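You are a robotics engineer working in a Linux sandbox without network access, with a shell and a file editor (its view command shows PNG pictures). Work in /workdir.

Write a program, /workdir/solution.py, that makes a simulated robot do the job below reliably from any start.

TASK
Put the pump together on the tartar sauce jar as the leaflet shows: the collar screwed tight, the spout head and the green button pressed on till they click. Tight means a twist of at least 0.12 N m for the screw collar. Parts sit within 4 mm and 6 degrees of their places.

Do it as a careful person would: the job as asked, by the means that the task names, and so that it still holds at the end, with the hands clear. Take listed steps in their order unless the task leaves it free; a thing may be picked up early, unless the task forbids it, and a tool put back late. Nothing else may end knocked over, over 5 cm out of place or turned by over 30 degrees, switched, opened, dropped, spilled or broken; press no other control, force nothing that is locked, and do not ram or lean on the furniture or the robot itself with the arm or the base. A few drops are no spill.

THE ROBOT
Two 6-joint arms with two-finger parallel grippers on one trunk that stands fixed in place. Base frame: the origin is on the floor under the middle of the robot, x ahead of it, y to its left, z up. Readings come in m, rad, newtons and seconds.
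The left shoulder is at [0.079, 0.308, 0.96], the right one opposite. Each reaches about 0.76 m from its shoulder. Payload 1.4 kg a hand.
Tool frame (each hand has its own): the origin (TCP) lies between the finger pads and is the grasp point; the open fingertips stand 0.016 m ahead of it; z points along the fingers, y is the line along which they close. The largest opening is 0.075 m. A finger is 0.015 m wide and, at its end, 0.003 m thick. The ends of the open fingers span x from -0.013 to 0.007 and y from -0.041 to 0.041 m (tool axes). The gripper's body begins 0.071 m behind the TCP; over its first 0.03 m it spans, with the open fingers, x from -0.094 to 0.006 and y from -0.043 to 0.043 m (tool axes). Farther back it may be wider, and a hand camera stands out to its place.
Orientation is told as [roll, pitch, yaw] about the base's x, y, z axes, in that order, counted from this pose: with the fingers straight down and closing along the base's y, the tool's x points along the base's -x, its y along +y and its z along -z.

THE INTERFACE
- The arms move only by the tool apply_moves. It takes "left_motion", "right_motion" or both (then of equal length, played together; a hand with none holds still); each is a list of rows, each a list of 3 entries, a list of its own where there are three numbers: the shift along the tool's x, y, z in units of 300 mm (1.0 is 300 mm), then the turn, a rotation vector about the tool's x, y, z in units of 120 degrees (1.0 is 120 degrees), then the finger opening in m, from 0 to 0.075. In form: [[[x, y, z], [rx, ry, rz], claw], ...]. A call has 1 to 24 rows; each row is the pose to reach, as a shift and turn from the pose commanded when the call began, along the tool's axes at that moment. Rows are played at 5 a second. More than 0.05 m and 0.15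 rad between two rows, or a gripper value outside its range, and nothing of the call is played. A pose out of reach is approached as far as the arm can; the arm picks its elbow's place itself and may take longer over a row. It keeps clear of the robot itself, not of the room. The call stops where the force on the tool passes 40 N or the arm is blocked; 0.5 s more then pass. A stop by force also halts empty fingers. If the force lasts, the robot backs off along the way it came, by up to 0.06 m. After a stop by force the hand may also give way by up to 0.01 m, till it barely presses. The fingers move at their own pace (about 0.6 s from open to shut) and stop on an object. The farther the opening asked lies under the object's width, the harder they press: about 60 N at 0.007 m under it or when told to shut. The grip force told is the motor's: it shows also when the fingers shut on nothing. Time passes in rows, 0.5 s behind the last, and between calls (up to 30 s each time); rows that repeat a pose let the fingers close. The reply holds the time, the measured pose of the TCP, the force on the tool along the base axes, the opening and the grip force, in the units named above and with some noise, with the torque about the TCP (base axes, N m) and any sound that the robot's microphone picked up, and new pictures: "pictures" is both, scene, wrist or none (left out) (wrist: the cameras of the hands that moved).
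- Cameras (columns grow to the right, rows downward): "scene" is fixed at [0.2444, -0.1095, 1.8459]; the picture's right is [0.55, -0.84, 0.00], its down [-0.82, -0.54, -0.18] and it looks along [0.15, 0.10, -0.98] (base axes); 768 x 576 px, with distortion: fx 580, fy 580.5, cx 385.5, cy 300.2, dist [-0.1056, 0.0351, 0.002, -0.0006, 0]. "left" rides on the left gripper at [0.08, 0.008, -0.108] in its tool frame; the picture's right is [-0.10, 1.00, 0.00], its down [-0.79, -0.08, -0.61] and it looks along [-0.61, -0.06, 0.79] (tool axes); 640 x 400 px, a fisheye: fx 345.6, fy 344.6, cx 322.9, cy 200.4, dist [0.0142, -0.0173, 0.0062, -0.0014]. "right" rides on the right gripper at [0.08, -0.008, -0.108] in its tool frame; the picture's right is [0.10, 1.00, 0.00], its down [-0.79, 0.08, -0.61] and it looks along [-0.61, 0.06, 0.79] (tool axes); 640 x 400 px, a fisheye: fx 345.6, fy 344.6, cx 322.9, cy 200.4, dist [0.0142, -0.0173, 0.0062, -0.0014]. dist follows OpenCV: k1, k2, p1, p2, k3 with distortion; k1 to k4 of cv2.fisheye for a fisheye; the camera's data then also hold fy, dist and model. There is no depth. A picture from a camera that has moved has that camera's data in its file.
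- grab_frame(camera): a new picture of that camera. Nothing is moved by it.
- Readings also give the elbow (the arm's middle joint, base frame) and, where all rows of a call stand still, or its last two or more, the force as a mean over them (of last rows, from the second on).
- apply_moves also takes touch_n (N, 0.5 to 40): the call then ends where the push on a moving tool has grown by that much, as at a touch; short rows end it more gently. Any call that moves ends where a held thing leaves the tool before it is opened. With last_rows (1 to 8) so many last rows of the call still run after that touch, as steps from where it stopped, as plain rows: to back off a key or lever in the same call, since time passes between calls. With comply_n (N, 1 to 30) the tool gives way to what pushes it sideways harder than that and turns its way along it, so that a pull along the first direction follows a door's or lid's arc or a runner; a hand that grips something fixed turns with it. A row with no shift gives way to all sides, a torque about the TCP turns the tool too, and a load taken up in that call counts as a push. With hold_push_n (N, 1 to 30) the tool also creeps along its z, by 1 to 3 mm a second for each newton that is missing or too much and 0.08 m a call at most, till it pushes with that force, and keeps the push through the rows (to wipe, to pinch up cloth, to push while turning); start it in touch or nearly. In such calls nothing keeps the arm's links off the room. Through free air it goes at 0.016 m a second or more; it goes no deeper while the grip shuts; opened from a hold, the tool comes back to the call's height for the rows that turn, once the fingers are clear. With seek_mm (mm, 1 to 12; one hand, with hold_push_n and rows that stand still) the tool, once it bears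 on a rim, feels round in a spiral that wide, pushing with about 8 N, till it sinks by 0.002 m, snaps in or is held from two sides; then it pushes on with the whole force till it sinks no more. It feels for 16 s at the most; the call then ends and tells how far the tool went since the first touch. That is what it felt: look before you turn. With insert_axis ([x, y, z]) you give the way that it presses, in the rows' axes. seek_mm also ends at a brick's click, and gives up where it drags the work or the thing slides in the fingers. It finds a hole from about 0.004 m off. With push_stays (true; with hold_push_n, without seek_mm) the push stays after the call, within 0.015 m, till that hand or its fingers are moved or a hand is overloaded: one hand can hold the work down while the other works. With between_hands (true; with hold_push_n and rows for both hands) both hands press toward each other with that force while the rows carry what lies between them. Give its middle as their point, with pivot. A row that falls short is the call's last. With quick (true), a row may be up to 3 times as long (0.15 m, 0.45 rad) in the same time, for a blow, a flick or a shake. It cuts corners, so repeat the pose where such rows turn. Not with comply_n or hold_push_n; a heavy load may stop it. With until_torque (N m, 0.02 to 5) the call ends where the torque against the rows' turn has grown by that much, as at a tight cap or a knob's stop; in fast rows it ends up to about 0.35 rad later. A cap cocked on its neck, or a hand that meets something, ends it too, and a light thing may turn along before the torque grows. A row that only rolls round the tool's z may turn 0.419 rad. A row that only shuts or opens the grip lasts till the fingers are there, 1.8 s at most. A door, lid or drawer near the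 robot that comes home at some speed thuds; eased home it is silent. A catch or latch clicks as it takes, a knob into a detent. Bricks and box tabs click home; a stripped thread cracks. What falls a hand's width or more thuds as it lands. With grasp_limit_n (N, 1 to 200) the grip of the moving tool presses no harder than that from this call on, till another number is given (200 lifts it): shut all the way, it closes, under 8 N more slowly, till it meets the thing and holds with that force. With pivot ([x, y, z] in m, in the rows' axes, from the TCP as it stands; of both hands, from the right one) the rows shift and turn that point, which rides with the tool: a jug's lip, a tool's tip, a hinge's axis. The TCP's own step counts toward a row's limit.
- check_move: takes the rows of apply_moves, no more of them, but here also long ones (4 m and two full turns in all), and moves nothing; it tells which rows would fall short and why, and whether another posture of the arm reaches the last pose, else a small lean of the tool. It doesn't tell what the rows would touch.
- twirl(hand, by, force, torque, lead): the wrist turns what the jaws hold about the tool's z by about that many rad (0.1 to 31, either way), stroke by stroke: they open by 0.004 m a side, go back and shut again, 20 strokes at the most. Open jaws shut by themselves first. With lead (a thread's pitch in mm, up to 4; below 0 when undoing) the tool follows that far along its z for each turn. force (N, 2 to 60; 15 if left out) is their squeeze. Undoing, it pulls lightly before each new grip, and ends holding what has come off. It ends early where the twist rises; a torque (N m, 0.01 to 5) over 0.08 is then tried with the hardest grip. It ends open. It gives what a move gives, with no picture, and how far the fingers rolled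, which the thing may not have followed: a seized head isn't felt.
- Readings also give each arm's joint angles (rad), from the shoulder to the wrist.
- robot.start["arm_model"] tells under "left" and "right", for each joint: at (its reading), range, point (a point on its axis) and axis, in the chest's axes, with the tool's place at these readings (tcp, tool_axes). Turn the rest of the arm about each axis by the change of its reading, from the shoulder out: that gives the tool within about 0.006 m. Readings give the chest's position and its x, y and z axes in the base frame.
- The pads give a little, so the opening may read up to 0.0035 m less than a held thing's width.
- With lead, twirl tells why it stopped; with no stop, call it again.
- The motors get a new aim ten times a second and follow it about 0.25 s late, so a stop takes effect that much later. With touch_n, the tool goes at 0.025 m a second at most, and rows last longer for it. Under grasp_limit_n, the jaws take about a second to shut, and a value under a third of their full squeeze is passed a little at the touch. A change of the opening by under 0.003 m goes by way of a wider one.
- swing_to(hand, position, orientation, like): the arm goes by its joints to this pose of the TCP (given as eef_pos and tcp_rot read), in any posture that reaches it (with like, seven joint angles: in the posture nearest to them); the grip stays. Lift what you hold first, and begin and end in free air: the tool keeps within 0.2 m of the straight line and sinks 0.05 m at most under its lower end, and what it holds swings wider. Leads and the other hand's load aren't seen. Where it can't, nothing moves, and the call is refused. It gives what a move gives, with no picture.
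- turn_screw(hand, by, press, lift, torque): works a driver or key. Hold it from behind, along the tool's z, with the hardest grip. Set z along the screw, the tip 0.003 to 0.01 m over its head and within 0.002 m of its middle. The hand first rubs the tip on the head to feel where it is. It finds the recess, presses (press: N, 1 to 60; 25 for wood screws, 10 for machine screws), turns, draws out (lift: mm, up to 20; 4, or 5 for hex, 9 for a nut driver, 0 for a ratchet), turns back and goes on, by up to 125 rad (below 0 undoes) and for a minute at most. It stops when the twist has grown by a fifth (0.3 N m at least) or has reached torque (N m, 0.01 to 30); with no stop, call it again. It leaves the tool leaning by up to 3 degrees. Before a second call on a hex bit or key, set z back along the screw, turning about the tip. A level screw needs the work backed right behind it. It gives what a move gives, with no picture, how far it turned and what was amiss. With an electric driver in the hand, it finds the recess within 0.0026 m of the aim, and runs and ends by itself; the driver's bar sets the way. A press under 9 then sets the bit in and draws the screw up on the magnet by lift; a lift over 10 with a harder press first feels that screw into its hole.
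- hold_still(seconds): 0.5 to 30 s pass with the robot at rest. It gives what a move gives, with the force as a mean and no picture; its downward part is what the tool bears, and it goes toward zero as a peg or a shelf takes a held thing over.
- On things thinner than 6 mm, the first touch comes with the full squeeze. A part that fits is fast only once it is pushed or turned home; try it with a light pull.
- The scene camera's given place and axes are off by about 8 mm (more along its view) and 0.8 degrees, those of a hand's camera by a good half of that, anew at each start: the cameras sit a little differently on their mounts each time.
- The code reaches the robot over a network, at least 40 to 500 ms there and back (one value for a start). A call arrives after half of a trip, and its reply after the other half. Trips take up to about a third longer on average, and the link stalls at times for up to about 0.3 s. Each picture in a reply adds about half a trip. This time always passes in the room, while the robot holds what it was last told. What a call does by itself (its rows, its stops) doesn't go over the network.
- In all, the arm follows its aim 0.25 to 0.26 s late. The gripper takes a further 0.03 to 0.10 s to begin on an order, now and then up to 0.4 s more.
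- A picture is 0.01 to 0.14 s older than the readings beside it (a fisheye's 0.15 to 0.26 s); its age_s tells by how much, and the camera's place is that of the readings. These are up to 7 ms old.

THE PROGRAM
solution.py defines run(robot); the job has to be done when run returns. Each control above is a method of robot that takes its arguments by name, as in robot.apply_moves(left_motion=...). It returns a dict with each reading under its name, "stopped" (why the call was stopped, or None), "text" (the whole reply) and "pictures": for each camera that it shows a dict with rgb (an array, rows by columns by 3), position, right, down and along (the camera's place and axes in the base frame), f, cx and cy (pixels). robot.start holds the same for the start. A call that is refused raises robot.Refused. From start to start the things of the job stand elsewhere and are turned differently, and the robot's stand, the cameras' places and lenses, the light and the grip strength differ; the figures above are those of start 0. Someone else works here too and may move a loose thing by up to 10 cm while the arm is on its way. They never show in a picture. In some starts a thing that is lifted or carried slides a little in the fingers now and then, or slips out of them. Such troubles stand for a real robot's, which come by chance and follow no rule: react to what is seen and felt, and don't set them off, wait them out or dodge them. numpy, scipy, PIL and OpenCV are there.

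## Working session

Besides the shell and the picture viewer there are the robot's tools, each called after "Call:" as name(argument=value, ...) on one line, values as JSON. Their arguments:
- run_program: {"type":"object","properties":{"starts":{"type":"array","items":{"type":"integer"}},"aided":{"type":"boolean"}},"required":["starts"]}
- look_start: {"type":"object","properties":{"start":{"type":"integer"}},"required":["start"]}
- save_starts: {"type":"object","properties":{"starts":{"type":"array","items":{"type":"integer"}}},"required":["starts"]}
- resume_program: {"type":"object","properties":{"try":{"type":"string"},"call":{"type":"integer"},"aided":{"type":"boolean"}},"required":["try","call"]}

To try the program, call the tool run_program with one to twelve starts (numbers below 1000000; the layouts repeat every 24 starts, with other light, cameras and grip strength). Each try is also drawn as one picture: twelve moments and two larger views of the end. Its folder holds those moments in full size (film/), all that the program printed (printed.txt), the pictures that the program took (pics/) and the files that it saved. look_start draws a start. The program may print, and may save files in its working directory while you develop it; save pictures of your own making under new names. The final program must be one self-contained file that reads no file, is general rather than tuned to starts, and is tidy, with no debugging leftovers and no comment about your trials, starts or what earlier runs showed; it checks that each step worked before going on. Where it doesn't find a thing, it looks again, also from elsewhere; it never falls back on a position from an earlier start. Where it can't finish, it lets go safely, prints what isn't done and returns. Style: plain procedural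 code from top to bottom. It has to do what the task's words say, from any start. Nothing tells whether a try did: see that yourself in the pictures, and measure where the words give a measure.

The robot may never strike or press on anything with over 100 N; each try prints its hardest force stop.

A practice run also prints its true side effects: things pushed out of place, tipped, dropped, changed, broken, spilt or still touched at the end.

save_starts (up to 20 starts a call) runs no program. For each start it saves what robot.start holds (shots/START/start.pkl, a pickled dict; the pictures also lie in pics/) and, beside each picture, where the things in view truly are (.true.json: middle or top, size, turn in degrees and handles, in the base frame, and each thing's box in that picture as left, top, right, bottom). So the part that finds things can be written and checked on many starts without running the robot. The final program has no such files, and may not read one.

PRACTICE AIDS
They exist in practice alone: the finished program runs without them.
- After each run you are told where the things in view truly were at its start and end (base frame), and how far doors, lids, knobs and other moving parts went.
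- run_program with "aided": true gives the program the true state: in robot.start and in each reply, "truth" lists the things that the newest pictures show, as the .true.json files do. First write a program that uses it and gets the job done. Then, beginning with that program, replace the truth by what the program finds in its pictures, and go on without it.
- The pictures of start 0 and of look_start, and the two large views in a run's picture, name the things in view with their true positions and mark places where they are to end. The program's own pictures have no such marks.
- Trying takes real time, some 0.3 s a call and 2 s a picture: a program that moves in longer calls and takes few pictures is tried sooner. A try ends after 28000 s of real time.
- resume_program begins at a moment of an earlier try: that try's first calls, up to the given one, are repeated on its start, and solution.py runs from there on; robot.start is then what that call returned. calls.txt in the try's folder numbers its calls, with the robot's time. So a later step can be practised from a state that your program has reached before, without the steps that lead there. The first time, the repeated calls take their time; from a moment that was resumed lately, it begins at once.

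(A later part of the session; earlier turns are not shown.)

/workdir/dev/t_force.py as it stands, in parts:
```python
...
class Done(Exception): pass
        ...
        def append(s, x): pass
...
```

Call:
run_program(starts=[224,225,226,227,228,229,230,231,232,233,234,235])

```text
start 224: the program ran to its end; ended at 998 s after 508 calls; force stops 0; side effects: none; picture: runs/037_start224/film.png
truly, at the start (base frame, m): steel sauce jar middle [0.611, -0.034, 0.802], turned -138.0 degrees; square jar lid middle [0.389, 0.0, 0.757], turned 120.0 degrees; pump barrel middle [0.384, 0.3, 0.815], turned -146.0 degrees; valve ball middle [0.439, 0.174, 0.755], turned 45.0 degrees; pump spring middle [0.414, -0.123, 0.775], turned -65.0 degrees; pump plunger middle [0.575, -0.21, 0.801], turned -90.0 degrees; portion ring middle [0.461, -0.21, 0.753], turned 130.0 degrees; portion ring middle [0.647, -0.34, 0.745], turned 149.0 degrees; screw collar middle [0.646, -0.218, 0.76], turned -76.0 degrees; spout head middle [0.511, -0.465, 0.758], turned 65.0 degrees; push button middle [0.355, -0.378, 0.755], turned -172.0 degrees; grey spout board middle [0.495, -0.275, 0.75], turned -90.0 degrees; grey pump board middle [0.48, 0.193, 0.755], turned -89.0 degrees
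truly, at the end (base frame, m): steel sauce jar middle [0.425, -0.045, 0.802], turned -140.0 degrees; square jar lid middle [0.426, -0.044, 0.875], turned 39.0 degrees; pump plunger middle [0.426, -0.044, 0.917], turned -75.0 degrees; portion ring middle [0.426, -0.044, 0.92], turned 77.0 degrees; portion ring middle [0.426, -0.043, 0.931], turned 162.0 degrees; screw collar middle [0.426, -0.044, 0.899], turned -39.0 degrees; spout head middle [0.455, -0.02, 0.973], turned -140.0 degrees; push button middle [0.426, -0.045, 0.993], turned 103.0 degrees
Setback: the fingers missed the spout.
Setback: the spout slipped out of the fingers.
The pump is together.

start 225: the program ran to its end; ended at 976 s after 448 calls; force stops 0; side effects: none; picture: runs/037_start225/film.png
truly, at the start (base frame, m): steel sauce jar middle [0.692, 0.027, 0.802], turned 11.0 degrees; square jar lid middle [0.635, 0.274, 0.765], turned 123.0 degrees; pump barrel middle [0.49, 0.407, 0.807], turned 100.0 degrees; valve ball middle [0.396, 0.13, 0.747], turned -5.0 degrees; pump spring middle [0.427, 0.224, 0.783], turned 123.0 degrees; pump plunger middle [0.622, -0.157, 0.801], turned -86.0 degrees; portion ring middle [0.422, 0.065, 0.745], turned 61.0 degrees; portion ring middle [0.365, -0.211, 0.745], turned -164.0 degrees; screw collar middle [0.421, -0.032, 0.755], turned -72.0 degrees; spout head middle [0.553, -0.352, 0.762], turned -25.0 degrees; push button middle [0.554, -0.127, 0.756], turned 154.0 degrees; grey pump board middle [0.545, 0.235, 0.755], turned -90.0 degrees; grey spout board middle [0.547, -0.226, 0.75], turned -86.0 degrees
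truly, at the end (base frame, m): steel sauce jar middle [0.428, -0.029, 0.802], turned 8.0 degrees; square jar lid middle [0.428, -0.029, 0.875], turned 6.0 degrees; pump plunger middle [0.427, -0.03, 0.917], turned -83.0 degrees; portion ring middle [0.428, -0.03, 0.92], turned 124.0 degrees; portion ring middle [0.428, -0.029, 0.931], turned -57.0 degrees; screw collar middle [0.428, -0.029, 0.899], turned -23.0 degrees; spout head middle [0.39, -0.035, 0.973], turned 7.0 degrees; push button middle [0.427, -0.03, 0.993], turned 92.0 degrees
Setback: the collar isn't where it was.
The pump is together.

start 226: the program ran to its end; ended at 817 s after 346 calls; force stops 0; side effects: none; picture: runs/037_start226/film.png
truly, at the start (base frame, m): steel sauce jar middle [0.447, 0.092, 0.802], turned -84.0 degrees; square jar lid middle [0.609, 0.212, 0.763], turned -63.0 degrees; pump barrel middle [0.321, 0.463, 0.807], turned -127.0 degrees; valve ball middle [0.34, 0.092, 0.747], turned -120.0 degrees; pump spring middle [0.373, -0.02, 0.775], turned -96.0 degrees; pump plunger middle [0.522, -0.113, 0.801], turned -88.0 degrees; portion ring middle [0.279, 0.059, 0.745], turned -162.0 degrees; portion ring middle [0.299, -0.029, 0.745], turned -112.0 degrees; screw collar middle [0.407, -0.309, 0.76], turned -74.0 degrees; spout head middle [0.325, -0.189, 0.762], turned -142.0 degrees; push button middle [0.451, -0.026, 0.748], turned 90.0 degrees; grey pump board middle [0.445, 0.285, 0.755], turned -90.0 degrees; grey spout board middle [0.444, -0.181, 0.75], turned -88.0 degrees
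truly, at the end (base frame, m): steel sauce jar middle [0.447, 0.092, 0.802], turned -84.0 degrees; square jar lid middle [0.447, 0.092, 0.875], turned -85.0 degrees; pump plunger middle [0.448, 0.092, 0.917], turned -78.0 degrees; portion ring middle [0.448, 0.092, 0.931], turned -37.0 degrees; portion ring middle [0.447, 0.092, 0.92], turned 5.0 degrees; screw collar middle [0.447, 0.092, 0.899], turned 66.0 degrees; spout head middle [0.444, 0.13, 0.973], turned -85.0 degrees; push button middle [0.448, 0.092, 0.993], turned 85.0 degrees; grey pump board middle [0.445, 0.285, 0.755], turned -90.0 degrees
The pump is together.

start 227: the program ran to its end; ended at 992 s after 426 calls; force stops 0; side effects: none; picture: runs/037_start227/film.png
truly, at the start (base frame, m): steel sauce jar middle [0.578, 0.056, 0.802], turned 128.0 degrees; square jar lid middle [0.511, 0.338, 0.765], turned -110.0 degrees; pump barrel middle [0.331, 0.067, 0.807], turned 76.0 degrees; valve ball middle [0.397, 0.016, 0.747], turned 122.0 degrees; pump spring middle [0.405, 0.378, 0.783], turned 112.0 degrees; pump plunger middle [0.578, -0.106, 0.801], turned -90.0 degrees; portion ring middle [0.333, -0.106, 0.745], turned -112.0 degrees; portion ring middle [0.611, -0.216, 0.753], turned -172.0 degrees; screw collar middle [0.615, -0.296, 0.761], turned 154.0 degrees; spout head middle [0.434, -0.328, 0.758], turned -1.0 degrees; push button middle [0.445, -0.11, 0.756], turned 84.0 degrees; grey pump board middle [0.477, 0.277, 0.755], turned -92.0 degrees; grey spout board middle [0.498, -0.17, 0.75], turned -90.0 degrees
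truly, at the end (base frame, m): steel sauce jar middle [0.462, 0.07, 0.802], turned 129.0 degrees; square jar lid middle [0.463, 0.068, 0.875], turned -142.0 degrees; pump plunger middle [0.463, 0.068, 0.917], turned -63.0 degrees; portion ring middle [0.464, 0.068, 0.93], turned -49.0 degrees; portion ring middle [0.463, 0.068, 0.919], turned -135.0 degrees; screw collar middle [0.463, 0.068, 0.898], turned -163.0 degrees; spout head middle [0.487, 0.038, 0.973], turned 129.0 degrees; push button middle [0.463, 0.068, 0.993], turned 34.0 degrees; grey pump board middle [0.477, 0.277, 0.755], turned -92.0 degrees
The pump is together.

start 228: the program ran to its end; ended at 944 s after 424 calls; force stops 0; side effects: none; picture: runs/037_start228/film.png
truly, at the start (base frame, m): steel sauce jar middle [0.554, 0.055, 0.802], turned 46.0 degrees; square jar lid middle [0.509, 0.248, 0.765], turned 26.0 degrees; pump barrel middle [0.43, 0.381, 0.815], turned -132.0 degrees; valve ball middle [0.367, 0.053, 0.747], turned -177.0 degrees; pump spring middle [0.345, 0.423, 0.775], turned 16.0 degrees; pump plunger middle [0.525, -0.11, 0.801], turned -90.0 degrees; portion ring middle [0.436, 0.137, 0.745], turned 95.0 degrees; portion ring middle [0.274, 0.061, 0.745], turned 145.0 degrees; screw collar middle [0.591, -0.272, 0.76], turned -58.0 degrees; spout head middle [0.44, -0.191, 0.766], turned -90.0 degrees; push button middle [0.368, -0.02, 0.748], turned -169.0 degrees; grey pump board middle [0.439, 0.28, 0.755], turned -89.0 degrees; grey spout board middle [0.445, -0.175, 0.75], turned -90.0 degrees
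truly, at the end (base frame, m): steel sauce jar middle [0.456, 0.061, 0.802], turned 46.0 degrees; square jar lid middle [0.456, 0.06, 0.875], turned 136.0 degrees; pump plunger middle [0.456, 0.06, 0.917], turned -53.0 degrees; portion ring middle [0.456, 0.06, 0.92], turned 19.0 degrees; portion ring middle [0.456, 0.06, 0.931], turned -180.0 degrees; screw collar middle [0.456, 0.06, 0.899], turned 8.0 degrees; spout head middle [0.429, 0.032, 0.974], turned 45.0 degrees; push button middle [0.457, 0.059, 0.993], turned -178.0 degrees; grey pump board middle [0.439, 0.28, 0.755], turned -89.0 degrees
The pump is together.

start 229: the program ran to its end; ended at 900 s after 481 calls; force stops 0; side effects: none; picture: runs/037_start229/film.png
truly, at the start (base frame, m): steel sauce jar middle [0.573, 0.005, 0.802], turned 34.0 degrees; square jar lid middle [0.563, 0.221, 0.765], turned -119.0 degrees; pump barrel middle [0.377, 0.077, 0.807], turned -30.0 degrees; valve ball middle [0.44, -0.032, 0.747], turned 0.0 degrees; pump spring middle [0.435, 0.233, 0.783], turned -147.0 degrees; pump plunger middle [0.575, -0.16, 0.801], turned -90.0 degrees; portion ring middle [0.544, -0.38, 0.745], turned -35.0 degrees; portion ring middle [0.688, -0.185, 0.745], turned 170.0 degrees; screw collar middle [0.357, -0.095, 0.76], turned -94.0 degrees; spout head middle [0.402, -0.393, 0.758], turned 53.0 degrees; push button middle [0.34, 0.001, 0.748], turned 9.0 degrees; grey pump board middle [0.516, 0.263, 0.755], turned -98.0 degrees; grey spout board middle [0.495, -0.225, 0.75], turned -90.0 degrees
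truly, at the end (base frame, m): steel sauce jar middle [0.412, 0.048, 0.802], turned 35.0 degrees; square jar lid middle [0.413, 0.048, 0.875], turned -147.0 degrees; pump plunger middle [0.412, 0.047, 0.917], turned -81.0 degrees; portion ring middle [0.412, 0.048, 0.92], turned -43.0 degrees; portion ring middle [0.412, 0.048, 0.931], turned -104.0 degrees; screw collar middle [0.413, 0.048, 0.899], turned -116.0 degrees; spout head middle [0.38, 0.026, 0.973], turned 34.0 degrees; push button middle [0.412, 0.048, 0.993], turned 164.0 degrees
The pump is together.

start 230: the program ran to its end; ended at 890 s after 423 calls; force stops 0; side effects: none; picture: runs/037_start230/film.png
truly, at the start (base frame, m): steel sauce jar middle [0.458, -0.101, 0.802], turned 34.0 degrees; square jar lid middle [0.488, 0.143, 0.765], turned 7.0 degrees; pump barrel middle [0.301, 0.158, 0.815], turned 170.0 degrees; valve ball middle [0.615, -0.113, 0.747], turned 131.0 degrees; pump spring middle [0.307, 0.086, 0.783], turned 110.0 degrees; pump plunger middle [0.525, -0.26, 0.8], turned -90.0 degrees; portion ring middle [0.485, -0.429, 0.753], turned -166.0 degrees; portion ring middle [0.476, -0.365, 0.753], turned -136.0 degrees; screw collar middle [0.377, -0.385, 0.763], turned -45.0 degrees; spout head middle [0.377, -0.483, 0.758], turned -150.0 degrees; push button middle [0.453, -0.234, 0.756], turned 37.0 degrees; grey spout board middle [0.445, -0.325, 0.75], turned -90.0 degrees; grey pump board middle [0.43, 0.164, 0.755], turned -93.0 degrees
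truly, at the end (base frame, m): steel sauce jar middle [0.458, -0.101, 0.802], turned 34.0 degrees; square jar lid middle [0.458, -0.102, 0.875], turned 34.0 degrees; pump plunger middle [0.458, -0.102, 0.917], turned -59.0 degrees; portion ring middle [0.458, -0.102, 0.92], turned -109.0 degrees; portion ring middle [0.458, -0.102, 0.931], turned -98.0 degrees; screw collar middle [0.458, -0.102, 0.899], turned -13.0 degrees; spout head middle [0.428, -0.124, 0.974], turned 36.0 degrees; push button middle [0.459, -0.102, 0.993], turned -19.0 degrees; grey spout board middle [0.445, -0.325, 0.75], turned -90.0 degrees
Setback: the barrel slipped out of the fingers.
Setback: the barrel slipped out of the fingers.
The pump is together.

start 231: the program ran to its end; ended at 926 s after 497 calls; force stops 0; side effects: none; picture: runs/037_start231/film.png
truly, at the start (base frame, m): steel sauce jar middle [0.5, 0.024, 0.802], turned -162.0 degrees; square jar lid middle [0.606, 0.263, 0.765], turned -62.0 degrees; pump barrel middle [0.371, 0.362, 0.807], turned -143.0 degrees; valve ball middle [0.367, 0.047, 0.747], turned 93.0 degrees; pump spring middle [0.532, 0.145, 0.783], turned 8.0 degrees; pump plunger middle [0.575, -0.16, 0.801], turned -90.0 degrees; portion ring middle [0.549, -0.087, 0.745], turned -105.0 degrees; portion ring middle [0.326, -0.34, 0.745], turned 119.0 degrees; screw collar middle [0.487, -0.349, 0.761], turned -83.0 degrees; spout head middle [0.37, -0.152, 0.762], turned 167.0 degrees; push button middle [0.677, -0.289, 0.748], turned 38.0 degrees; grey spout board middle [0.495, -0.225, 0.75], turned -90.0 degrees; grey pump board middle [0.495, 0.235, 0.755], turned -90.0 degrees
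truly, at the end (base frame, m): steel sauce jar middle [0.405, 0.017, 0.802], turned -161.0 degrees; square jar lid middle [0.406, 0.019, 0.875], turned -161.0 degrees; pump plunger middle [0.406, 0.019, 0.917], turned -123.0 degrees; portion ring middle [0.407, 0.019, 0.92], turned -172.0 degrees; portion ring middle [0.407, 0.02, 0.931], turned 96.0 degrees; screw collar middle [0.406, 0.019, 0.899], turned 38.0 degrees; spout head middle [0.442, 0.033, 0.972], turned -159.0 degrees; push button middle [0.406, 0.02, 0.993], turned 62.0 degrees
Setback: the barrel slipped out of the fingers.
Setback: the barrel slipped out of the fingers.
The pump is together.

start 232: the program ran to its end; ended at 846 s after 399 calls; force stops 0; side effects: none; picture: runs/037_start232/film.png
truly, at the start (base frame, m): steel sauce jar middle [0.478, -0.075, 0.802], turned -89.0 degrees; square jar lid middle [0.535, 0.224, 0.765], turned 34.0 degrees; pump barrel middle [0.516, 0.345, 0.807], turned 121.0 degrees; valve ball middle [0.388, 0.086, 0.755], turned -76.0 degrees; pump spring middle [0.338, -0.034, 0.775], turned -173.0 degrees; pump plunger middle [0.525, -0.21, 0.8], turned -90.0 degrees; portion ring middle [0.57, 0.033, 0.745], turned 51.0 degrees; portion ring middle [0.566, -0.336, 0.753], turned -153.0 degrees; screw collar middle [0.303, -0.106, 0.755], turned 22.0 degrees; spout head middle [0.429, -0.47, 0.758], turned 39.0 degrees; push button middle [0.449, -0.198, 0.756], turned -59.0 degrees; grey pump board middle [0.445, 0.185, 0.755], turned -90.0 degrees; grey spout board middle [0.445, -0.275, 0.75], turned -90.0 degrees
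truly, at the end (base frame, m): steel sauce jar middle [0.445, -0.047, 0.802], turned -87.0 degrees; square jar lid middle [0.445, -0.048, 0.875], turned 2.0 degrees; pump plunger middle [0.446, -0.048, 0.917], turned -134.0 degrees; portion ring middle [0.446, -0.048, 0.931], turned 113.0 degrees; portion ring middle [0.445, -0.048, 0.92], turned -104.0 degrees; screw collar middle [0.445, -0.048, 0.899], turned -54.0 degrees; spout head middle [0.443, -0.01, 0.973], turned -86.0 degrees; push button middle [0.446, -0.048, 0.993], turned -22.0 degrees; grey spout board middle [0.445, -0.275, 0.75], turned -90.0 degrees
The pump is together.

start 233: the program ran to its end; ended at 1258 s after 561 calls; force stops 0; side effects: none; picture: runs/037_start233/film.png
truly, at the start (base frame, m): steel sauce jar middle [0.586, 0.006, 0.802], turned -61.0 degrees; square jar lid middle [0.52, 0.356, 0.764], turned -48.0 degrees; pump barrel middle [0.662, 0.184, 0.807], turned 83.0 degrees; valve ball middle [0.45, 0.077, 0.747], turned 179.0 degrees; pump spring middle [0.432, -0.001, 0.775], turned 141.0 degrees; pump plunger middle [0.572, -0.156, 0.801], turned -93.0 degrees; portion ring middle [0.414, -0.375, 0.745], turned 78.0 degrees; portion ring middle [0.444, -0.112, 0.753], turned 25.0 degrees; screw collar middle [0.491, -0.393, 0.755], turned -156.0 degrees; spout head middle [0.484, -0.233, 0.766], turned -93.0 degrees; push button middle [0.358, 0.037, 0.748], turned 38.0 degrees; grey spout board middle [0.489, -0.217, 0.75], turned -93.0 degrees; grey pump board middle [0.492, 0.233, 0.755], turned -90.0 degrees
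truly, at the end (base frame, m): steel sauce jar middle [0.423, 0.012, 0.802], turned -61.0 degrees; square jar lid middle [0.422, 0.012, 0.875], turned 117.0 degrees; pump plunger middle [0.423, 0.012, 0.917], turned -137.0 degrees; portion ring middle [0.423, 0.012, 0.931], turned 28.0 degrees; portion ring middle [0.423, 0.012, 0.92], turned 69.0 degrees; screw collar middle [0.422, 0.012, 0.899], turned -115.0 degrees; spout head middle [0.404, 0.045, 0.973], turned -61.0 degrees; push button middle [0.423, 0.012, 0.993], turned 144.0 degrees
Setback: the spout slipped out of the fingers.
Setback: the spout isn't where it was.
Setback: the button isn't where it was.
The pump is together.

start 234: the program ran to its end; ended at 893 s after 388 calls; force stops 0; side effects: none; picture: runs/037_start234/film.png
truly, at the start (base frame, m): steel sauce jar middle [0.456, 0.002, 0.802], turned 109.0 degrees; square jar lid middle [0.526, 0.19, 0.765], turned 77.0 degrees; pump barrel middle [0.282, 0.199, 0.807], turned 129.0 degrees; valve ball middle [0.426, 0.34, 0.755], turned -131.0 degrees; pump spring middle [0.288, 0.089, 0.751], turned -44.0 degrees; pump plunger middle [0.525, -0.16, 0.8], turned -90.0 degrees; portion ring middle [0.641, -0.126, 0.745], turned 147.0 degrees; portion ring middle [0.319, 0.071, 0.745], turned -144.0 degrees; screw collar middle [0.339, -0.147, 0.763], turned -145.0 degrees; spout head middle [0.384, -0.415, 0.758], turned 145.0 degrees; push button middle [0.295, -0.055, 0.748], turned -39.0 degrees; grey pump board middle [0.445, 0.235, 0.755], turned -90.0 degrees; grey spout board middle [0.445, -0.225, 0.75], turned -90.0 degrees
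truly, at the end (base frame, m): steel sauce jar middle [0.424, 0.013, 0.802], turned 110.0 degrees; square jar lid middle [0.424, 0.013, 0.875], turned -72.0 degrees; pump plunger middle [0.424, 0.012, 0.917], turned -55.0 degrees; portion ring middle [0.424, 0.011, 0.919], turned 132.0 degrees; portion ring middle [0.424, 0.011, 0.93], turned -98.0 degrees; screw collar middle [0.424, 0.013, 0.898], turned 98.0 degrees; spout head middle [0.437, -0.024, 0.973], turned 110.0 degrees; push button middle [0.424, 0.012, 0.993], turned -89.0 degrees; grey pump board middle [0.445, 0.235, 0.755], turned -90.0 degrees
The pump is together.

start 235: the program ran to its end; ended at 894 s after 450 calls; force stops 0; side effects: none; picture: runs/037_start235/film.png
truly, at the start (base frame, m): steel sauce jar middle [0.64, 0.075, 0.802], turned 166.0 degrees; square jar lid middle [0.529, 0.312, 0.765], turned -175.0 degrees; pump barrel middle [0.397, 0.354, 0.815], turned -65.0 degrees; valve ball middle [0.39, 0.012, 0.747], turned -147.0 degrees; pump spring middle [0.333, 0.066, 0.775], turned 157.0 degrees; pump plunger middle [0.575, -0.11, 0.801], turned -90.0 degrees; portion ring middle [0.33, -0.107, 0.745], turned 57.0 degrees; portion ring middle [0.374, -0.056, 0.75], turned 39.0 degrees; screw collar middle [0.47, -0.174, 0.763], turned -31.0 degrees; spout head middle [0.656, -0.269, 0.758], turned 69.0 degrees; push button middle [0.625, -0.126, 0.756], turned 150.0 degrees; grey pump board middle [0.503, 0.311, 0.755], turned -93.0 degrees
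truly, at the end (base frame, m): steel sauce jar middle [0.462, 0.098, 0.802], turned 166.0 degrees; square jar lid middle [0.462, 0.099, 0.875], turned 164.0 degrees; pump plunger middle [0.462, 0.099, 0.917], turned -32.0 degrees; portion ring middle [0.462, 0.099, 0.92], turned 170.0 degrees; portion ring middle [0.462, 0.099, 0.931], turned 9.0 degrees; screw collar middle [0.462, 0.099, 0.899], turned 24.0 degrees; spout head middle [0.499, 0.09, 0.973], turned 166.0 degrees; push button middle [0.463, 0.099, 0.993], turned -160.0 degrees; grey pump board middle [0.503, 0.311, 0.755], turned -93.0 degrees
The pump is together.
```

```bash
cd /workdir; tail -n 15 runs/034_start216/printed.txt | cut -c1-220; ls runs | tail -n 15; ls runs/037_start224 runs/037_start224/film; head -n 5 runs/037_start224/calls.txt | cut -c1-250; grep -n "def foot_grips" -A22 solution.py; grep -n "foot_grips" solution.py
```

```text
Setback: the lid doesn't go in.
Setback: there is no way to take the barrel to its place.
Setback: there is no way to take the barrel to its place.
Setback: the barrel isn't where it was.
Setback: the barrel isn't where it was.
Setback: the barrel isn't where it was.
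035_start213
035_start214
035_start215
037_start224
037_start225
037_start226
037_start227
037_start228
037_start229
037_start230
037_start231
037_start232
037_start233
037_start234
037_start235
runs/037_start224:
calls.txt
film
film.png
pics
printed.txt
solution.py

runs/037_start224/film:
00_0s.png
01_66s.png
02_101s.png
03_147s.png
04_207s.png
05_286s.png
06_356s.png
07_494s.png
08_680s.png
09_826s.png
10_898s.png
11_998s.png
1 0.8 s swing_to
2 2.2 s swing_to
3 5.8 s apply_moves
4 8.3 s apply_moves
5 11.0 s apply_moves
1516:def foot_grips(thing):
1517-    """The tool's poses in an overturned part's own frame at which the fingers come down on its foot, and what speaks against each."""
1518-    crosswise = (np.abs(np.sin(YAWS)) > .9) & (np.abs(TILTS) < 1.1)
1519-    axes, tilt = tool_axes(YAWS[crosswise], TILTS[crosswise]), TILTS[crosswise]
1520-    pinch = np.outer(.006 * np.cos(tilt) + .007 * np.abs(np.sin(tilt)) - .013, UP)
1521-    return compose((np.zeros(3), turn([np.pi, 0, 0])), (pinch - axes @ PINCH, axes)), tilt ** 2 + 2 * np.abs(np.cos(YAWS[crosswise]))
1522-
1523-
1524-def overturned(thing):
1525-    return lean_of(thing["pose"][1]) > 2.1
1526-
1527-
1528-def gripped_piece(kind, grip):
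1529-    """The solid of a part on which a grip closes, and the point between the pads in that solid's frame."""
1530-    pieces = [(part, compose(invert(part["pose"]), compose(grip, (PINCH, np.eye(3))))[0]) for part in SHAPES[kind]]
1531-    return min(pieces, key=lambda pair: norm(pair[1] - UP * np.clip(pair[1][2], pair[0]["low"], pair[0]["high"])))
1532-
1533-
1534-def same_turns(kind):
1535-    """The turns about its axis that leave a part looking the same, in steps of the grips' yaw."""
1536-    return np.arange(0, 24, round(GRIPS[kind][2] * 12 / np.pi) or 1)
1537-
1538-
1516:def foot_grips(thing):
1571:    """The cost of each of a fallen part's grips, as body_grips or foot_grips give them, for each arm."""
1573:    poses, things = compose(thing["pose"], poses), things + [thing] * (holds is foot_grips)
1675:                    cost += hold_costs(world, laid, things, foot_grips).min()
1686:    tips = [plan_lay(world, thing, things, onward, foot_grips, turn([lean, 0, 0])) for lean in (-1.85, 1.85) if overturned(thing)]
```

View /workdir/runs/037_start224/film.png

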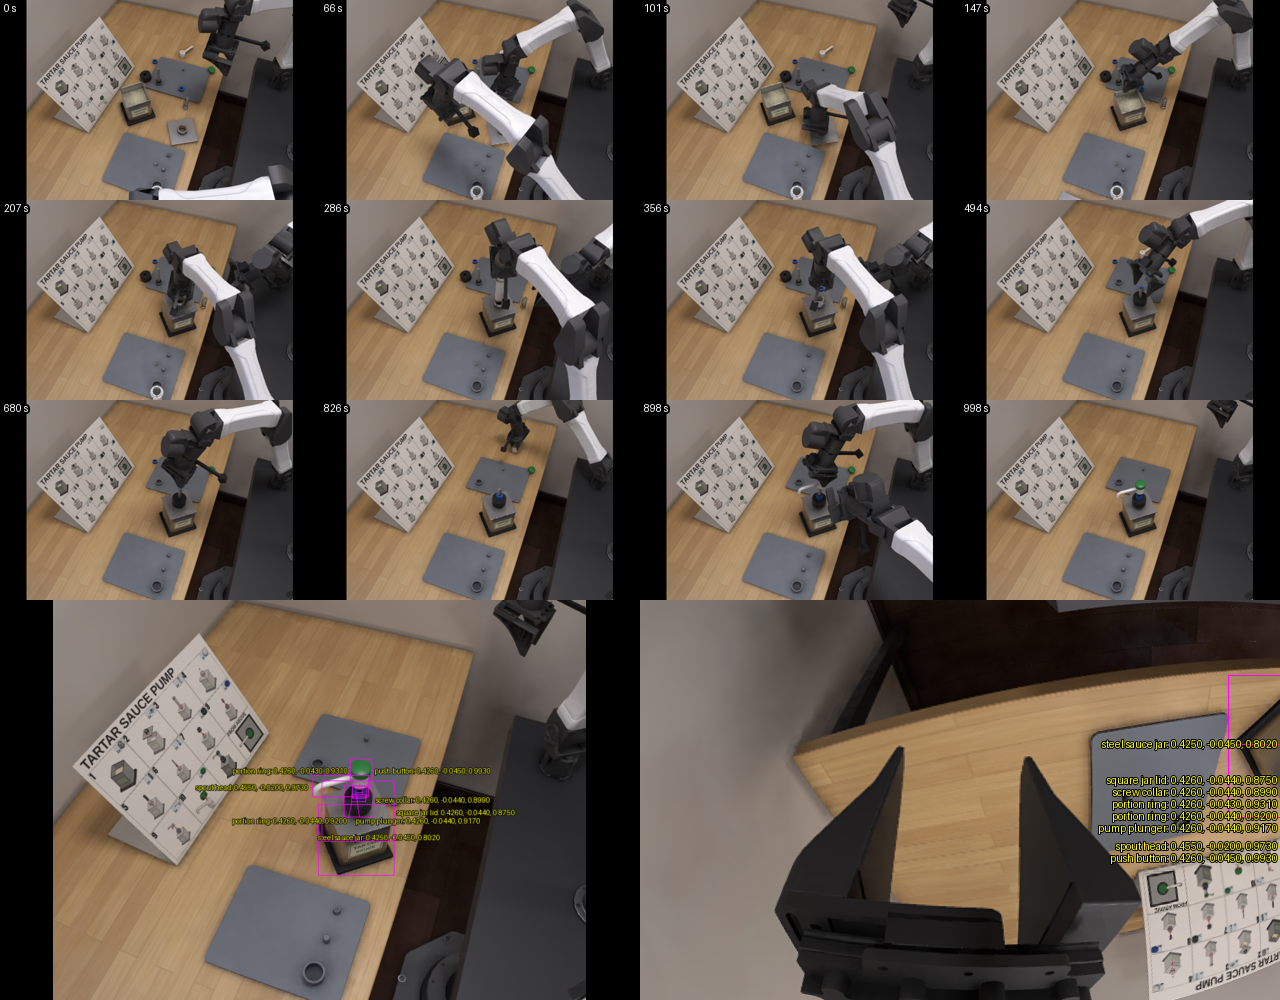

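```bash
cd /workdir; timeout 60 python3 - <<'E'
import glob
from PIL import Image, ImageDraw
ims=[]
for s in range(224,236):
    f=sorted(glob.glob(f'runs/037_start{s}/film/*.png'))[-1]
    im=Image.open(f).convert('RGB'); 
    im=im.resize((560,420)); ImageDraw.Draw(im).text((5,5),str(s),fill=(255,255,0)); ims.append(im)
S=Image.new('RGB',(560*3,420*4))
for i,im in enumerate(ims): S.paste(im,(560*(i%3),420*(i//3)))
S.save('/tmp/ends.png')
E
cmp solution.py runs/037_start224/solution.py && echo same
grep -n "^def " solution.py | sed -n '150,220p' | cut -c1-110
grep -n "click\|TIGHT\|twist" solution.py | cut -c1-200
grep -n "open(\|np.load\|pickle\|truth\|imwrite\|\.save(" solution.py; grep -n "^import\|^from" solution.py
ls runs/034_start216; wc -l runs/034_start216/calls.txt; tail -n 3 runs/034_start216/calls.txt; grep -n "Traceback\|Error" runs/034_start216/printed.txt
```

```text
same
1796:def check_grasp(world, arm, views):
1812:def sight(world, arm, thing, looseness, shifts=()):
1828:def over(arm, goal, drop):
1834:def hover(world, arm, goal, above):
1840:def approach(thing, goal):
1846:def draw_up(world, arm, least):
1854:def reach_for(world, arm, thing, grip, opening):
1876:def take(world, arm, thing, grip):
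1896:def hold_pose(arm, place):
1901:def let_go(world, arm):
1910:def set_down(world, arm, place):
1924:def put_aside(world, arm):
1938:def move_away(world, thing, ghosts):
1947:def loose_parts(world, *but):
1951:def make_room(world, thing):
1966:def label_side(world):
1984:def outline(jar, positions):
1989:def in_the_way(jar, goals, things, margin):
2000:def pump_ghost(jar, position, until):
2008:def hemmed_in(world, jar, goal):
2020:def spout_cost(world, jar, goal):
2027:def jar_goal(world, jar):
2052:def clear_way(world, jar, goal, parts):
2063:def wall_grips():
2070:def drag(world, jar, goal):
2109:def bring_jar(world):
2129:def seat_pose(world, kind):
2139:def mouth_pose(world, thing):
2148:def rise_for(world, thing):
2153:def fetch(world, thing):
2180:def measure_yaw(world, spout, parts, views):
2190:def measure(world, arm, thing, looseness, anew):
2209:def line_up(world, arm):
2227:def press(world, arm):
2242:def rub(world, arm, goal):
2249:def enter(world, arm):
2279:def wobble(world, arm, goal, lean):
2287:def lower(world, arm):
2309:def check_seat(world, arm, thing, sunk=0.0):
2328:def check_drop(world, arm, thing):
2336:def mount(world, kind, count):
2350:def screw_path(arm, axis, start, angles):
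2356:def holds_twist(world, arm, axis):
2367:def tighten(world):
2403:def look_over(world):
2415:def find_the_rest(world):
2423:def find_again(world, thing):
2436:def recover(world, keep_hold):
2453:def persist(world, step, *arguments):
2475:def stand_back(world):
2486:def run(robot):
229:            if arm["held"]["kind"] in SNAP_ON and re.search("heard:.*(snap|click)", reply["text"]):
1334:    size, twist, upright = SHAPES[kind][0]["size"], .06 * (kind in UNROUND), lean_of(guess["pose"][1]) < .1
1345:        fit([guess], [freedom(.003, .003, .0004, .003, .03 * (kind == "spout") + .003, twist, axes=guess["pose"][1])], views, things, .007)
1350:        fit([tilted], [freedom(.003, .003, .0015, lean, lean, twist if upright else .1, about=about)], views, things, .008)
2126:TIGHT = .3
2228:    """Presses the held part straight down, harder and harder till it clicks."""
2356:def holds_twist(world, arm, axis):
2357:    """Twists the gripped collar on by small steps, and tells whether it stands up to the twist that makes it tight."""
2360:        twist = command(world, {arm["name"]: [arm["aim"] + step] * 3})[arm["name"] + "_ft_torque"][2]
2361:        if twist > TIGHT:
2364:    return twist > TIGHT
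2368:    """Screws the collar on, stroke by stroke, till the twist tells that it is tight."""
2387:        tight = reply["stopped"] and holds_twist(world, arm, axis)
7:import re
8:from contextlib import suppress
10:import cv2
11:import numpy as np
12:from scipy.ndimage import map_coordinates
13:from scipy.spatial import ConvexHull, cKDTree
14:from scipy.spatial.transform import Rotation
calls.txt
cp122_lid_taken.pkl
cp12_looking_the_table_over.pkl
cp186_setting_the_lid_in.pkl
cp77_drawing_the_jar_near.pkl
cp77_finding_all_parts.pkl
cp84_lid_taken.pkl
film
film.png
notes.txt
pics
printed.txt
rebuilt.pkl
solution.py
texts.txt
335 runs/034_start216/calls.txt
333 883.5 s grab_frame
334 890.7 s apply_moves
335 891.6 s apply_moves
```

View /tmp/ends.png

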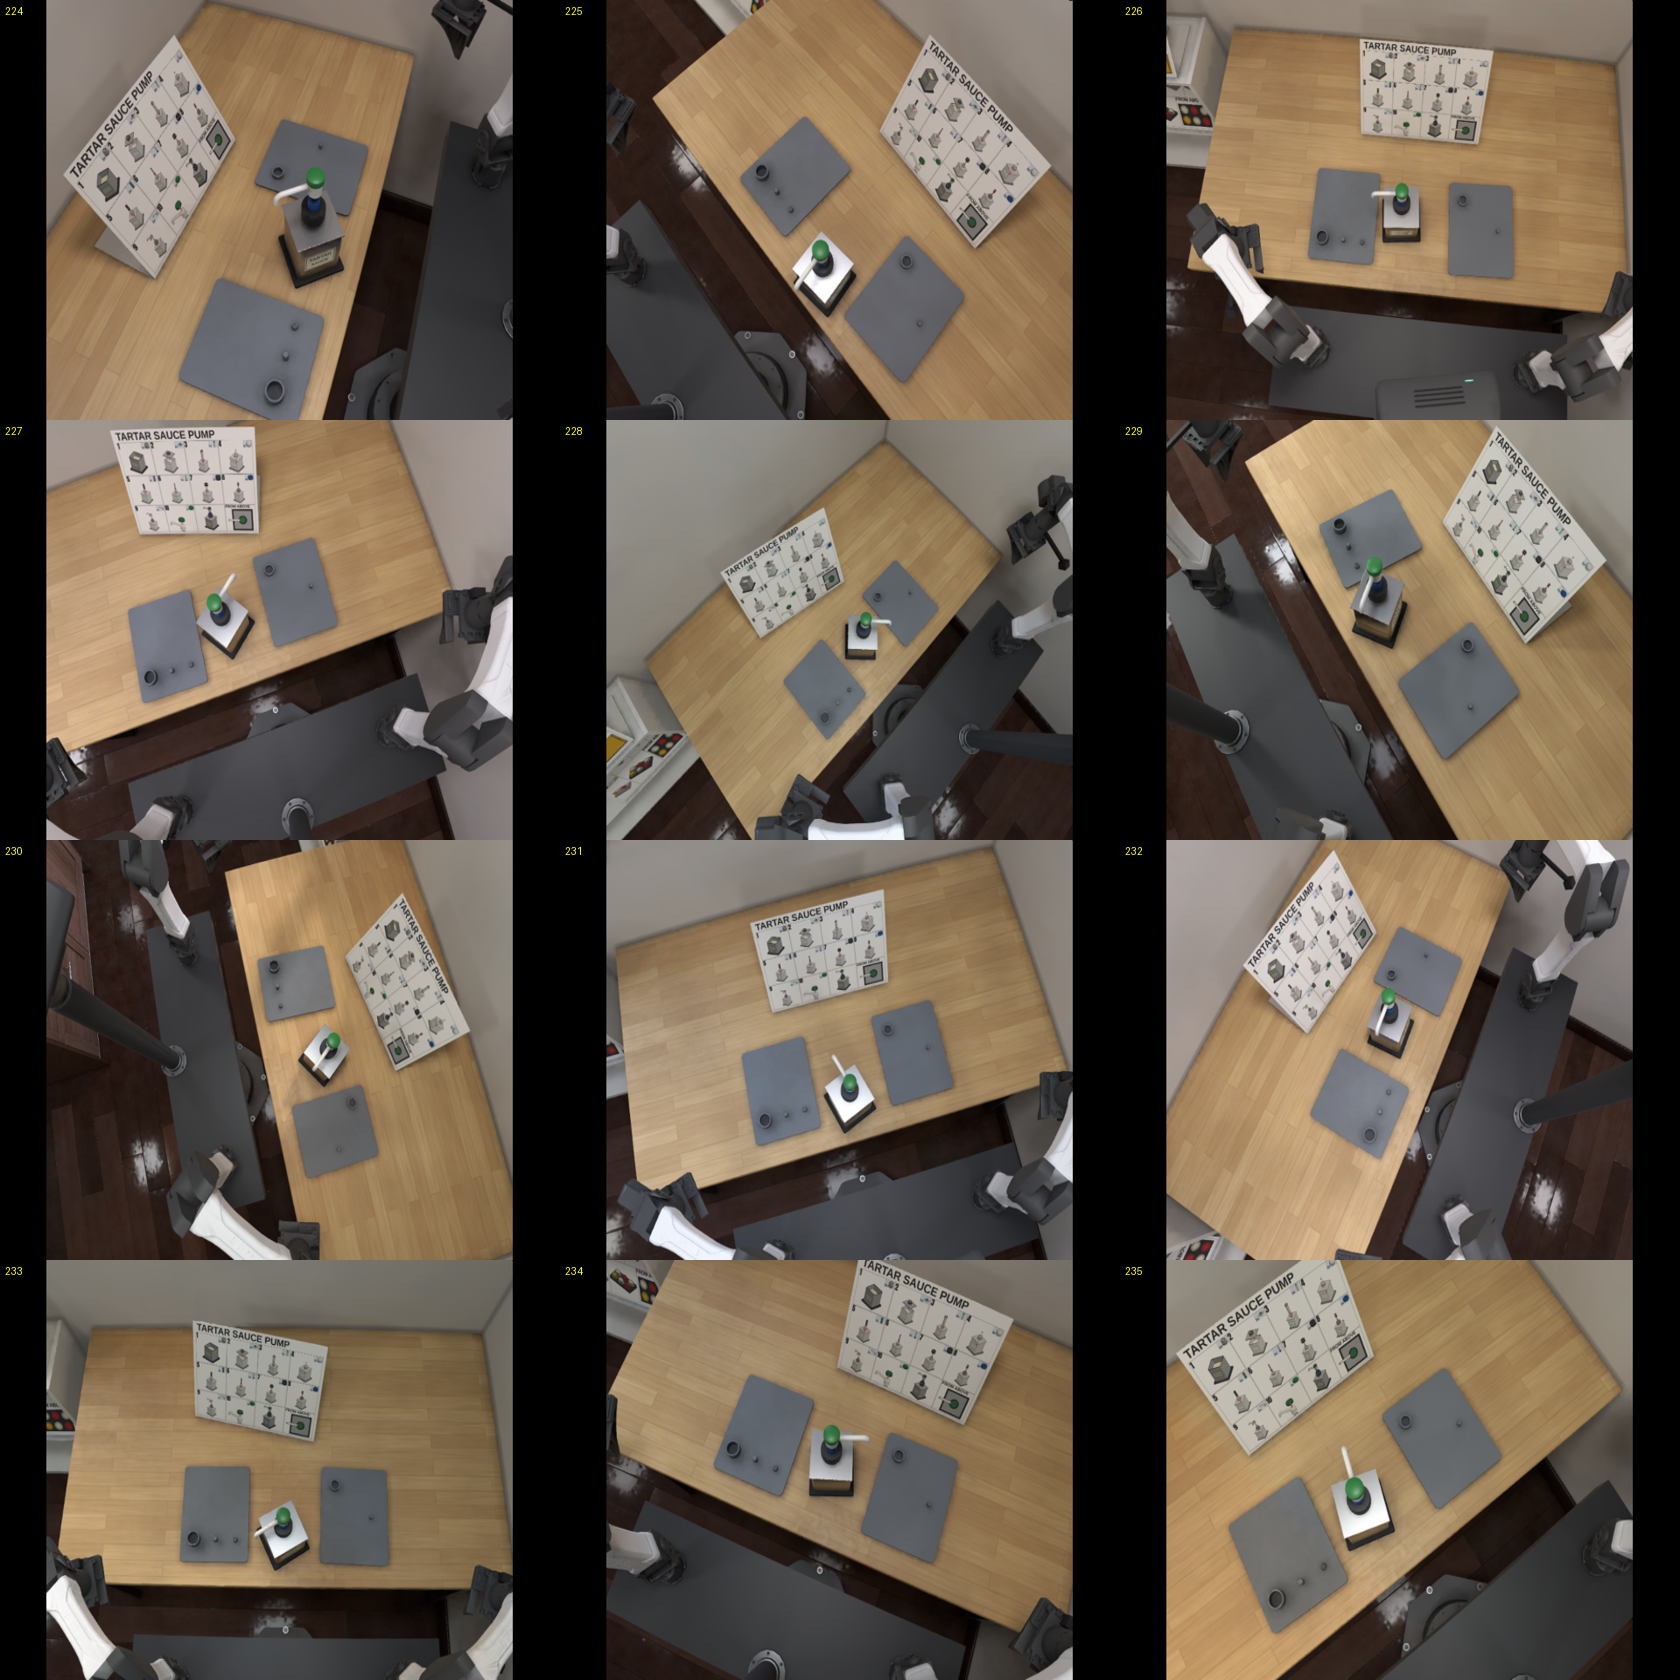

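```bash
cd /workdir; sed -n '1,16p;222,240p;2225,2241p;2285,2501p' solution.py
```

```text
"""Puts the sauce pump together on the jar, as the leaflet shows.

The arms first calibrate themselves on the grain of the table and find the parts. The jar is
drawn to where both arms work well, and each part is then gripped, lined up under both hand
cameras, set in and checked. Lengths are in m, angles in rad, poses are (position, axes).
"""
import re
from contextlib import suppress

import cv2
import numpy as np
from scipy.ndimage import map_coordinates
from scipy.spatial import ConvexHull, cKDTree
from scipy.spatial.transform import Rotation

TABLE = 0.74
        told = np.array(reply[name + "_joint angles"])[JOINTS]
        arm["q"] = angles_for(arm, (np.array(reply[name + "_eef_pos"]), axes), told)[0]
        arm["play"] = np.tanh((arm["aim"] - arm["q"]) / .005)
        arm["gap"] = reply[name + "_gripper_width"]
        arm["force"] = np.array(reply[name + "_force"])
        if arm["held"]:
            arm["held"]["pose"] = compose(tool_pose(arm), arm["held"]["grasp"])
            if arm["held"]["kind"] in SNAP_ON and re.search("heard:.*(snap|click)", reply["text"]):
                arm["held"]["seated"] = True


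def swing(world, arm, q):
    """Goes to q by an absolute command, after which the commanded pose is known again."""
    position, axes = chain(arm, q)[0]
    reply = world["robot"].swing_to(hand=arm["name"], position=position.tolist(),
                                    orientation=Rotation.from_matrix(axes @ FINGERS_DOWN).as_euler("xyz").tolist(),
                                    like=np.insert(q, 2, 0).tolist())
    arm.update(aim=q, astray=False)
    take_readings(world, reply)


def press(world, arm):
    """Presses the held part straight down, harder and harder till it clicks."""
    thing = arm["held"]
    set_fingers(world, arm, 0, grasp_limit_n=60)
    park(world, other_arm(world, arm))
    start = tool_pose(arm)
    for force in (5, 9, 14, 19, 24, 29, 33, 37):
        q = solve(arm, raised(start, tool_pose(arm)[0][2] - start[0][2]), arm["q"])[0]
        aim = q - force * point_jacobian(arm, thing["pose"][0])[2] / JOINT_STIFFNESS
        reply = command(world, {arm["name"]: [(arm["aim"] + aim) / 2, aim, aim]})
        if thing.get("seated") or reply["stopped"]:
            break
    command(world, {arm["name"]: list(np.linspace(arm["aim"], arm["q"], 4)[1:])})




def lower(world, arm):
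    """Slides the held part down to its seat, in short steps at first; where it catches, it is wobbled free."""
    thing, step, lean = arm["held"], .008, .05
    seat = seat_pose(world, thing["kind"])[0], mouth_pose(world, thing)[1]
    for _ in range(14):
        height, lag = thing["pose"][0][2] - seat[0][2], arm["lag"].copy()
        if height < .008:
            if thing["kind"] != "spring":
                dip(world, arm, max(height, 0) + .003)
            return
        goal = raised(seat, max(height - step, .003))
        go_straight(world, arm, hold_pose(arm, goal), .005)
        error, step = pose_error(thing["pose"], goal), min(2 * step, .025)
        if error[2] > .0045 and goal[0][2] + error[2] - seat[0][2] > .008:
            if lean > .1:
                break
            arm["lag"] = lag
            wobble(world, arm, raised(goal, error[2] - .006), lean)
            step, lean = .008, lean + .015
    raise Setback(f"the {thing['kind']} doesn't slide down")


def check_seat(world, arm, thing, sunk=0.0):
    """Looks whether a part that has been let go sits as it should; one that is fast already can't be set in anew."""
    kind = thing["kind"]
    thing["pose"] = seat_pose(world, kind)[0] - UP * sunk, mouth_pose(world, thing)[1]
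    if parked(other_arm(world, arm)):
        watch(world, other_arm(world, arm), middle_of(thing))
    measure(world, arm, thing, freedom(.001, .001, .003, .03, .03, .03 * (kind in UNROUND)), True)
    error = pose_error(thing["pose"], (seat_pose(world, kind)[0] - UP * sunk, mouth_pose(world, thing)[1]))
    missing = thing["score"] < (LEAST_SCORE if kind in ("barrel", "spout") else .22)
    askew = misfit(error, np.array([.0045, .004, .1, .1])) > 1
    if thing.get("seated") and (missing or askew):
        world["flaws"].append(f"the {kind} doesn't seem to sit right")
    elif missing:
        lose(thing, f"the {kind} isn't at its place")
    elif askew:
        raise Setback(f"the {kind} doesn't sit right")
    thing["seated"] = True


def check_drop(world, arm, thing):
    """Looks whether a part that has been let go at the barrel's mouth has dropped in, out of sight."""
    measure(world, arm, thing, freedom(.001, .001, .003, .03, .03, 0), True)
    if thing["score"] > STILL_THERE:
        raise Setback(f"the {thing['kind']} is caught at the barrel's mouth")
    thing.update(seated=True, pose=raised(named(world, "barrel")["pose"], .02))


def mount(world, kind, count):
    """Sets a part of the kind in, so that count of them are."""
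    if sum(thing["kind"] == kind for thing in pump(world)) >= count:
        return
    locate(world, "jar")
    arm = next((arm for arm in world["arms"].values() if arm["held"]), None) or fetch(world, locate(world, kind))
    thing = arm["held"]
    enter(world, arm)
    if kind not in SNAP_ON + ("ball",):
        lower(world, arm)
    let_go(world, arm)
    (check_drop if kind in DROP_IN else check_seat)(world, arm, thing)


def screw_path(arm, axis, start, angles):
    """The joint angles that take the tool from start down the thread, clockwise by each of the angles."""
    angles = np.reshape(angles, (-1, 1))
    return list(solve(arm, compose((axis - UP * PITCH * angles / 2 / np.pi, turn(-angles * UP)), (start[0] - axis, start[1])))[0])


def holds_twist(world, arm, axis):
    """Twists the gripped collar on by small steps, and tells whether it stands up to the twist that makes it tight."""
    for _ in range(8):
        step = screw_path(arm, axis, tool_pose(arm), .025)[0] - solve(arm, tool_pose(arm), arm["q"])[0]
        twist = command(world, {arm["name"]: [arm["aim"] + step] * 3})[arm["name"] + "_ft_torque"][2]
        if twist > TIGHT:
            break
    command(world, {arm["name"]: [arm["q"]] * 2})
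    return twist > TIGHT


def tighten(world):
    """Screws the collar on, stroke by stroke, till the twist tells that it is tight."""
    collar, arms = named(world, "collar"), list(world["arms"].values())
    collar["pose"] = collar["pose"][0], np.eye(3)
    costs = [ease(arm, compose(collar["pose"], grips("collar")), (0, .02), WIDE - .004, lying(world)) + grip_costs("collar") for arm in arms]
    above = [ease(arm, compose(collar["pose"], grips("collar")), (lift_height(collar),), WIDE, lying(world)) for arm in arms]
    cost, arm, grip = best_grip(world, "collar", np.max([np.roll(costs, steps, 1) for steps in range(7)], 0) + .3 * np.array(above))
    if not np.isfinite(cost):
        raise NoWay("the collar can't be reached to turn it")
    park(world, other_arm(world, arm))
    reach_for(world, arm, collar, grip, WIDE)
    axis, tight = collar["pose"][0], False
    start = compose((axis, np.eye(3)), grip)
    for _ in range(18):
        set_fingers(world, arm, 0, grasp_limit_n=15)
        if not .045 < arm["gap"] < .056:
            raise Setback("the fingers missed the collar")
        held = tool_pose(arm)
        reply = follow(world, {arm["name"]: screw_path(arm, axis, raised(held, -.001), np.linspace(0, np.pi / 2, 14)[1:])}, free=False, until_torque=.2)
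        turned = -turn_vector(tool_pose(arm)[1] @ held[1].T)[2]
        tight = reply["stopped"] and holds_twist(world, arm, axis)
        set_fingers(world, arm, WIDE)
        if tight:
            break
        start = raised(start, -PITCH * turned / 2 / np.pi)
        go_along(world, arm, screw_path(arm, axis, start, np.linspace(turned, 0, int(turned / .13) + 2)[1:]))
    draw_up(world, arm, .05)
    if not tight:
        raise Setback("the collar doesn't get tight")
    check_seat(world, arm, collar, THREAD)

# ---------------------------------------------------------------- the job

PATIENCE = 8


def look_over(world):
    """Calibrates the arms and finds what there is on the table."""
    scene = new_view(world, "scene", world["robot"].start["pictures"]["scene"])
    for arm in world["arms"].values():
        swing(world, arm, solve(arm, (np.array([.3, .42 * arm["side"], 1.0]), tool_axes(0., .1)))[0])
    views = look_round(world)
    register(world, [scene], .01)
    survey(world, views + [scene])
    if any(thing["kind"] == "jar" for thing in world["things"]):
        read_label(world, views + [scene])


def find_the_rest(world):
    """Searches for the things that haven't shown yet; what still doesn't is searched for again when its turn comes."""
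    for kind in dict.fromkeys(["jar"] + PARTS):
        for _ in range(max(PARTS.count(kind), 1) - sum(thing["kind"] == kind for thing in world["things"])):
            with suppress(Setback):
                search(world, kind)


def find_again(world, thing):
    """Finds a lost thing. A part that was lost over the pump and doesn't show beside it may well have dropped into its place."""
    kind, arm = thing["kind"], min(world["arms"].values(), key=parked)
    if kind != "jar" and norm((thing["pose"][0] - locate(world, "jar")["pose"][0])[:2]) < (.006 if kind in DROP_IN else .015):
        thing["lost"] = False
        with suppress(Setback):
            (check_drop if kind in DROP_IN else check_seat)(world, arm, thing)
    if thing["lost"]:
        search(world, kind, thing)
    elif thing.get("seated") and not find(world, [kind], views_of(world, spot(named(world, "jar")["pose"], .05)), least=SURE_SCORE):
        forget(world, thing)


def recover(world, keep_hold):
    """Gets back to where a step can begin: the hands clear, empty unless they are to keep hold, and all things' places known."""
    for arm in world["arms"].values():
        if arm["held"] and arm["held"].get("seated"):
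            let_go(world, arm)
        set_fingers(world, arm, arm["opening"] if arm["held"] else max(arm["opening"], min(arm["gap"] + .016, WIDE)))
        check_hold(arm)
        if not parked(arm):
            draw_up(world, arm, .04)
    for thing in sorted(world["things"], key=lambda thing: thing["kind"] != "jar"):
        if thing.get("lost"):
            find_again(world, thing)
    for arm in world["arms"].values():
        if arm["held"] and not keep_hold:
            put_aside(world, arm)


def persist(world, step, *arguments):
    """Does a step, and after a setback does it again: with another grip, and with smaller margins where there was no way."""
    world.update({"elbow room": 0.0, "tried": []})
    patience, daring = PATIENCE, 0
    for attempt in range(PATIENCE):
        for arm in world["arms"].values():
            arm["daring"] = min(daring, 2)
        try:
            if attempt:
                recover(world, step is mount and attempt % 2)
            world.pop("last grip", None)
            return step(world, *arguments)
        except world["troubles"] as trouble:
            print(f"Setback: {trouble}.")
            if "last grip" in world:
                world["tried"].append(world.pop("last grip"))
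            daring += isinstance(trouble, NoWay)
            patience -= 4 if isinstance(trouble, NotFound) else 1
            if patience <= 0:
                raise Setback(str(trouble)) from trouble


def stand_back(world):
    """Leaves the hands empty and clear of the work, as far as can be."""
    for arm in world["arms"].values():
        for step in (put_aside, let_go, park):
            try:
                if step is park or arm["held"] and not (step is put_aside and arm["held"].get("seated")):
                    step(world, arm)
            except world["troubles"] as trouble:
                print(f"Setback: {trouble}.")


def run(robot):
    world = new_world(robot)
    steps = [("looking the table over", look_over), ("finding all parts", find_the_rest), ("drawing the jar near", bring_jar)]
    for index, kind in enumerate(PARTS):
        steps.append((f"setting the {kind} in", mount, kind, PARTS[:index + 1].count(kind)))
        if kind == "collar":
            steps.append(("screwing the collar tight", tighten))
    try:
        while steps:
            persist(world, *steps[0][1:])
            steps.pop(0)
        print("The pump is together" + "".join(f", but {flaw}" for flaw in world["flaws"]) + ".")
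    except Setback:
        print("Not done: " + ", ".join(step[0] for step in steps) + ".")
    finally:
        stand_back(world)
```

```bash
cd /workdir; cp -r src src_037; cp solution.py solution_037.py; sed -n '2249,2277p' solution.py
```

```text
def enter(world, arm):
    """Takes the held part over the pump and dips it in, or presses it on; where it stays on a rim, it is lifted and lined up again."""
    thing, watcher = arm["held"], other_arm(world, arm)
    kind, rise = thing["kind"], rise_for(world, thing)
    seat = plan_place(world, arm, seat_pose(world, kind), rise)
    hover(world, arm, hold_pose(arm, seat), hold_pose(arm, raised(seat, rise)))
    for count in range(4):
        if (not count or parked(watcher)) and not watch(world, watcher, mouth_pose(world, thing)[0] + UP * .005, drop=rise + .01):
            raise NoWay("the other hand's camera has no view of the work")
        height = line_up(world, arm)
        if kind == "ball":
            return
        mouth = mouth_pose(world, thing)
        probe = min(mouth[0][2] - seat_pose(world, kind)[0][2], .012)
        sunk = mouth[0][2] - (.002 if kind in SNAP_ON else .55 * probe)
        dip(world, arm, height + probe + .002)
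        if thing["pose"][0][2] > sunk and not thing.get("seated"):
            rub(world, arm, raised(mouth, -probe))
        if thing["pose"][0][2] < sunk and not thing.get("seated"):
            if kind not in SNAP_ON:
                return
            press(world, arm)
        if thing.get("seated"):
            return
        go_straight(world, arm, hold_pose(arm, raised(mouth, .007)), .004, free=False)
        if kind == "lid" and (count or named(world, "jar")["score"] < GOOD_SCORE):
            lose(named(world, "jar"), "the lid doesn't go in")
    raise Setback(f"the {kind} doesn't go in")
```

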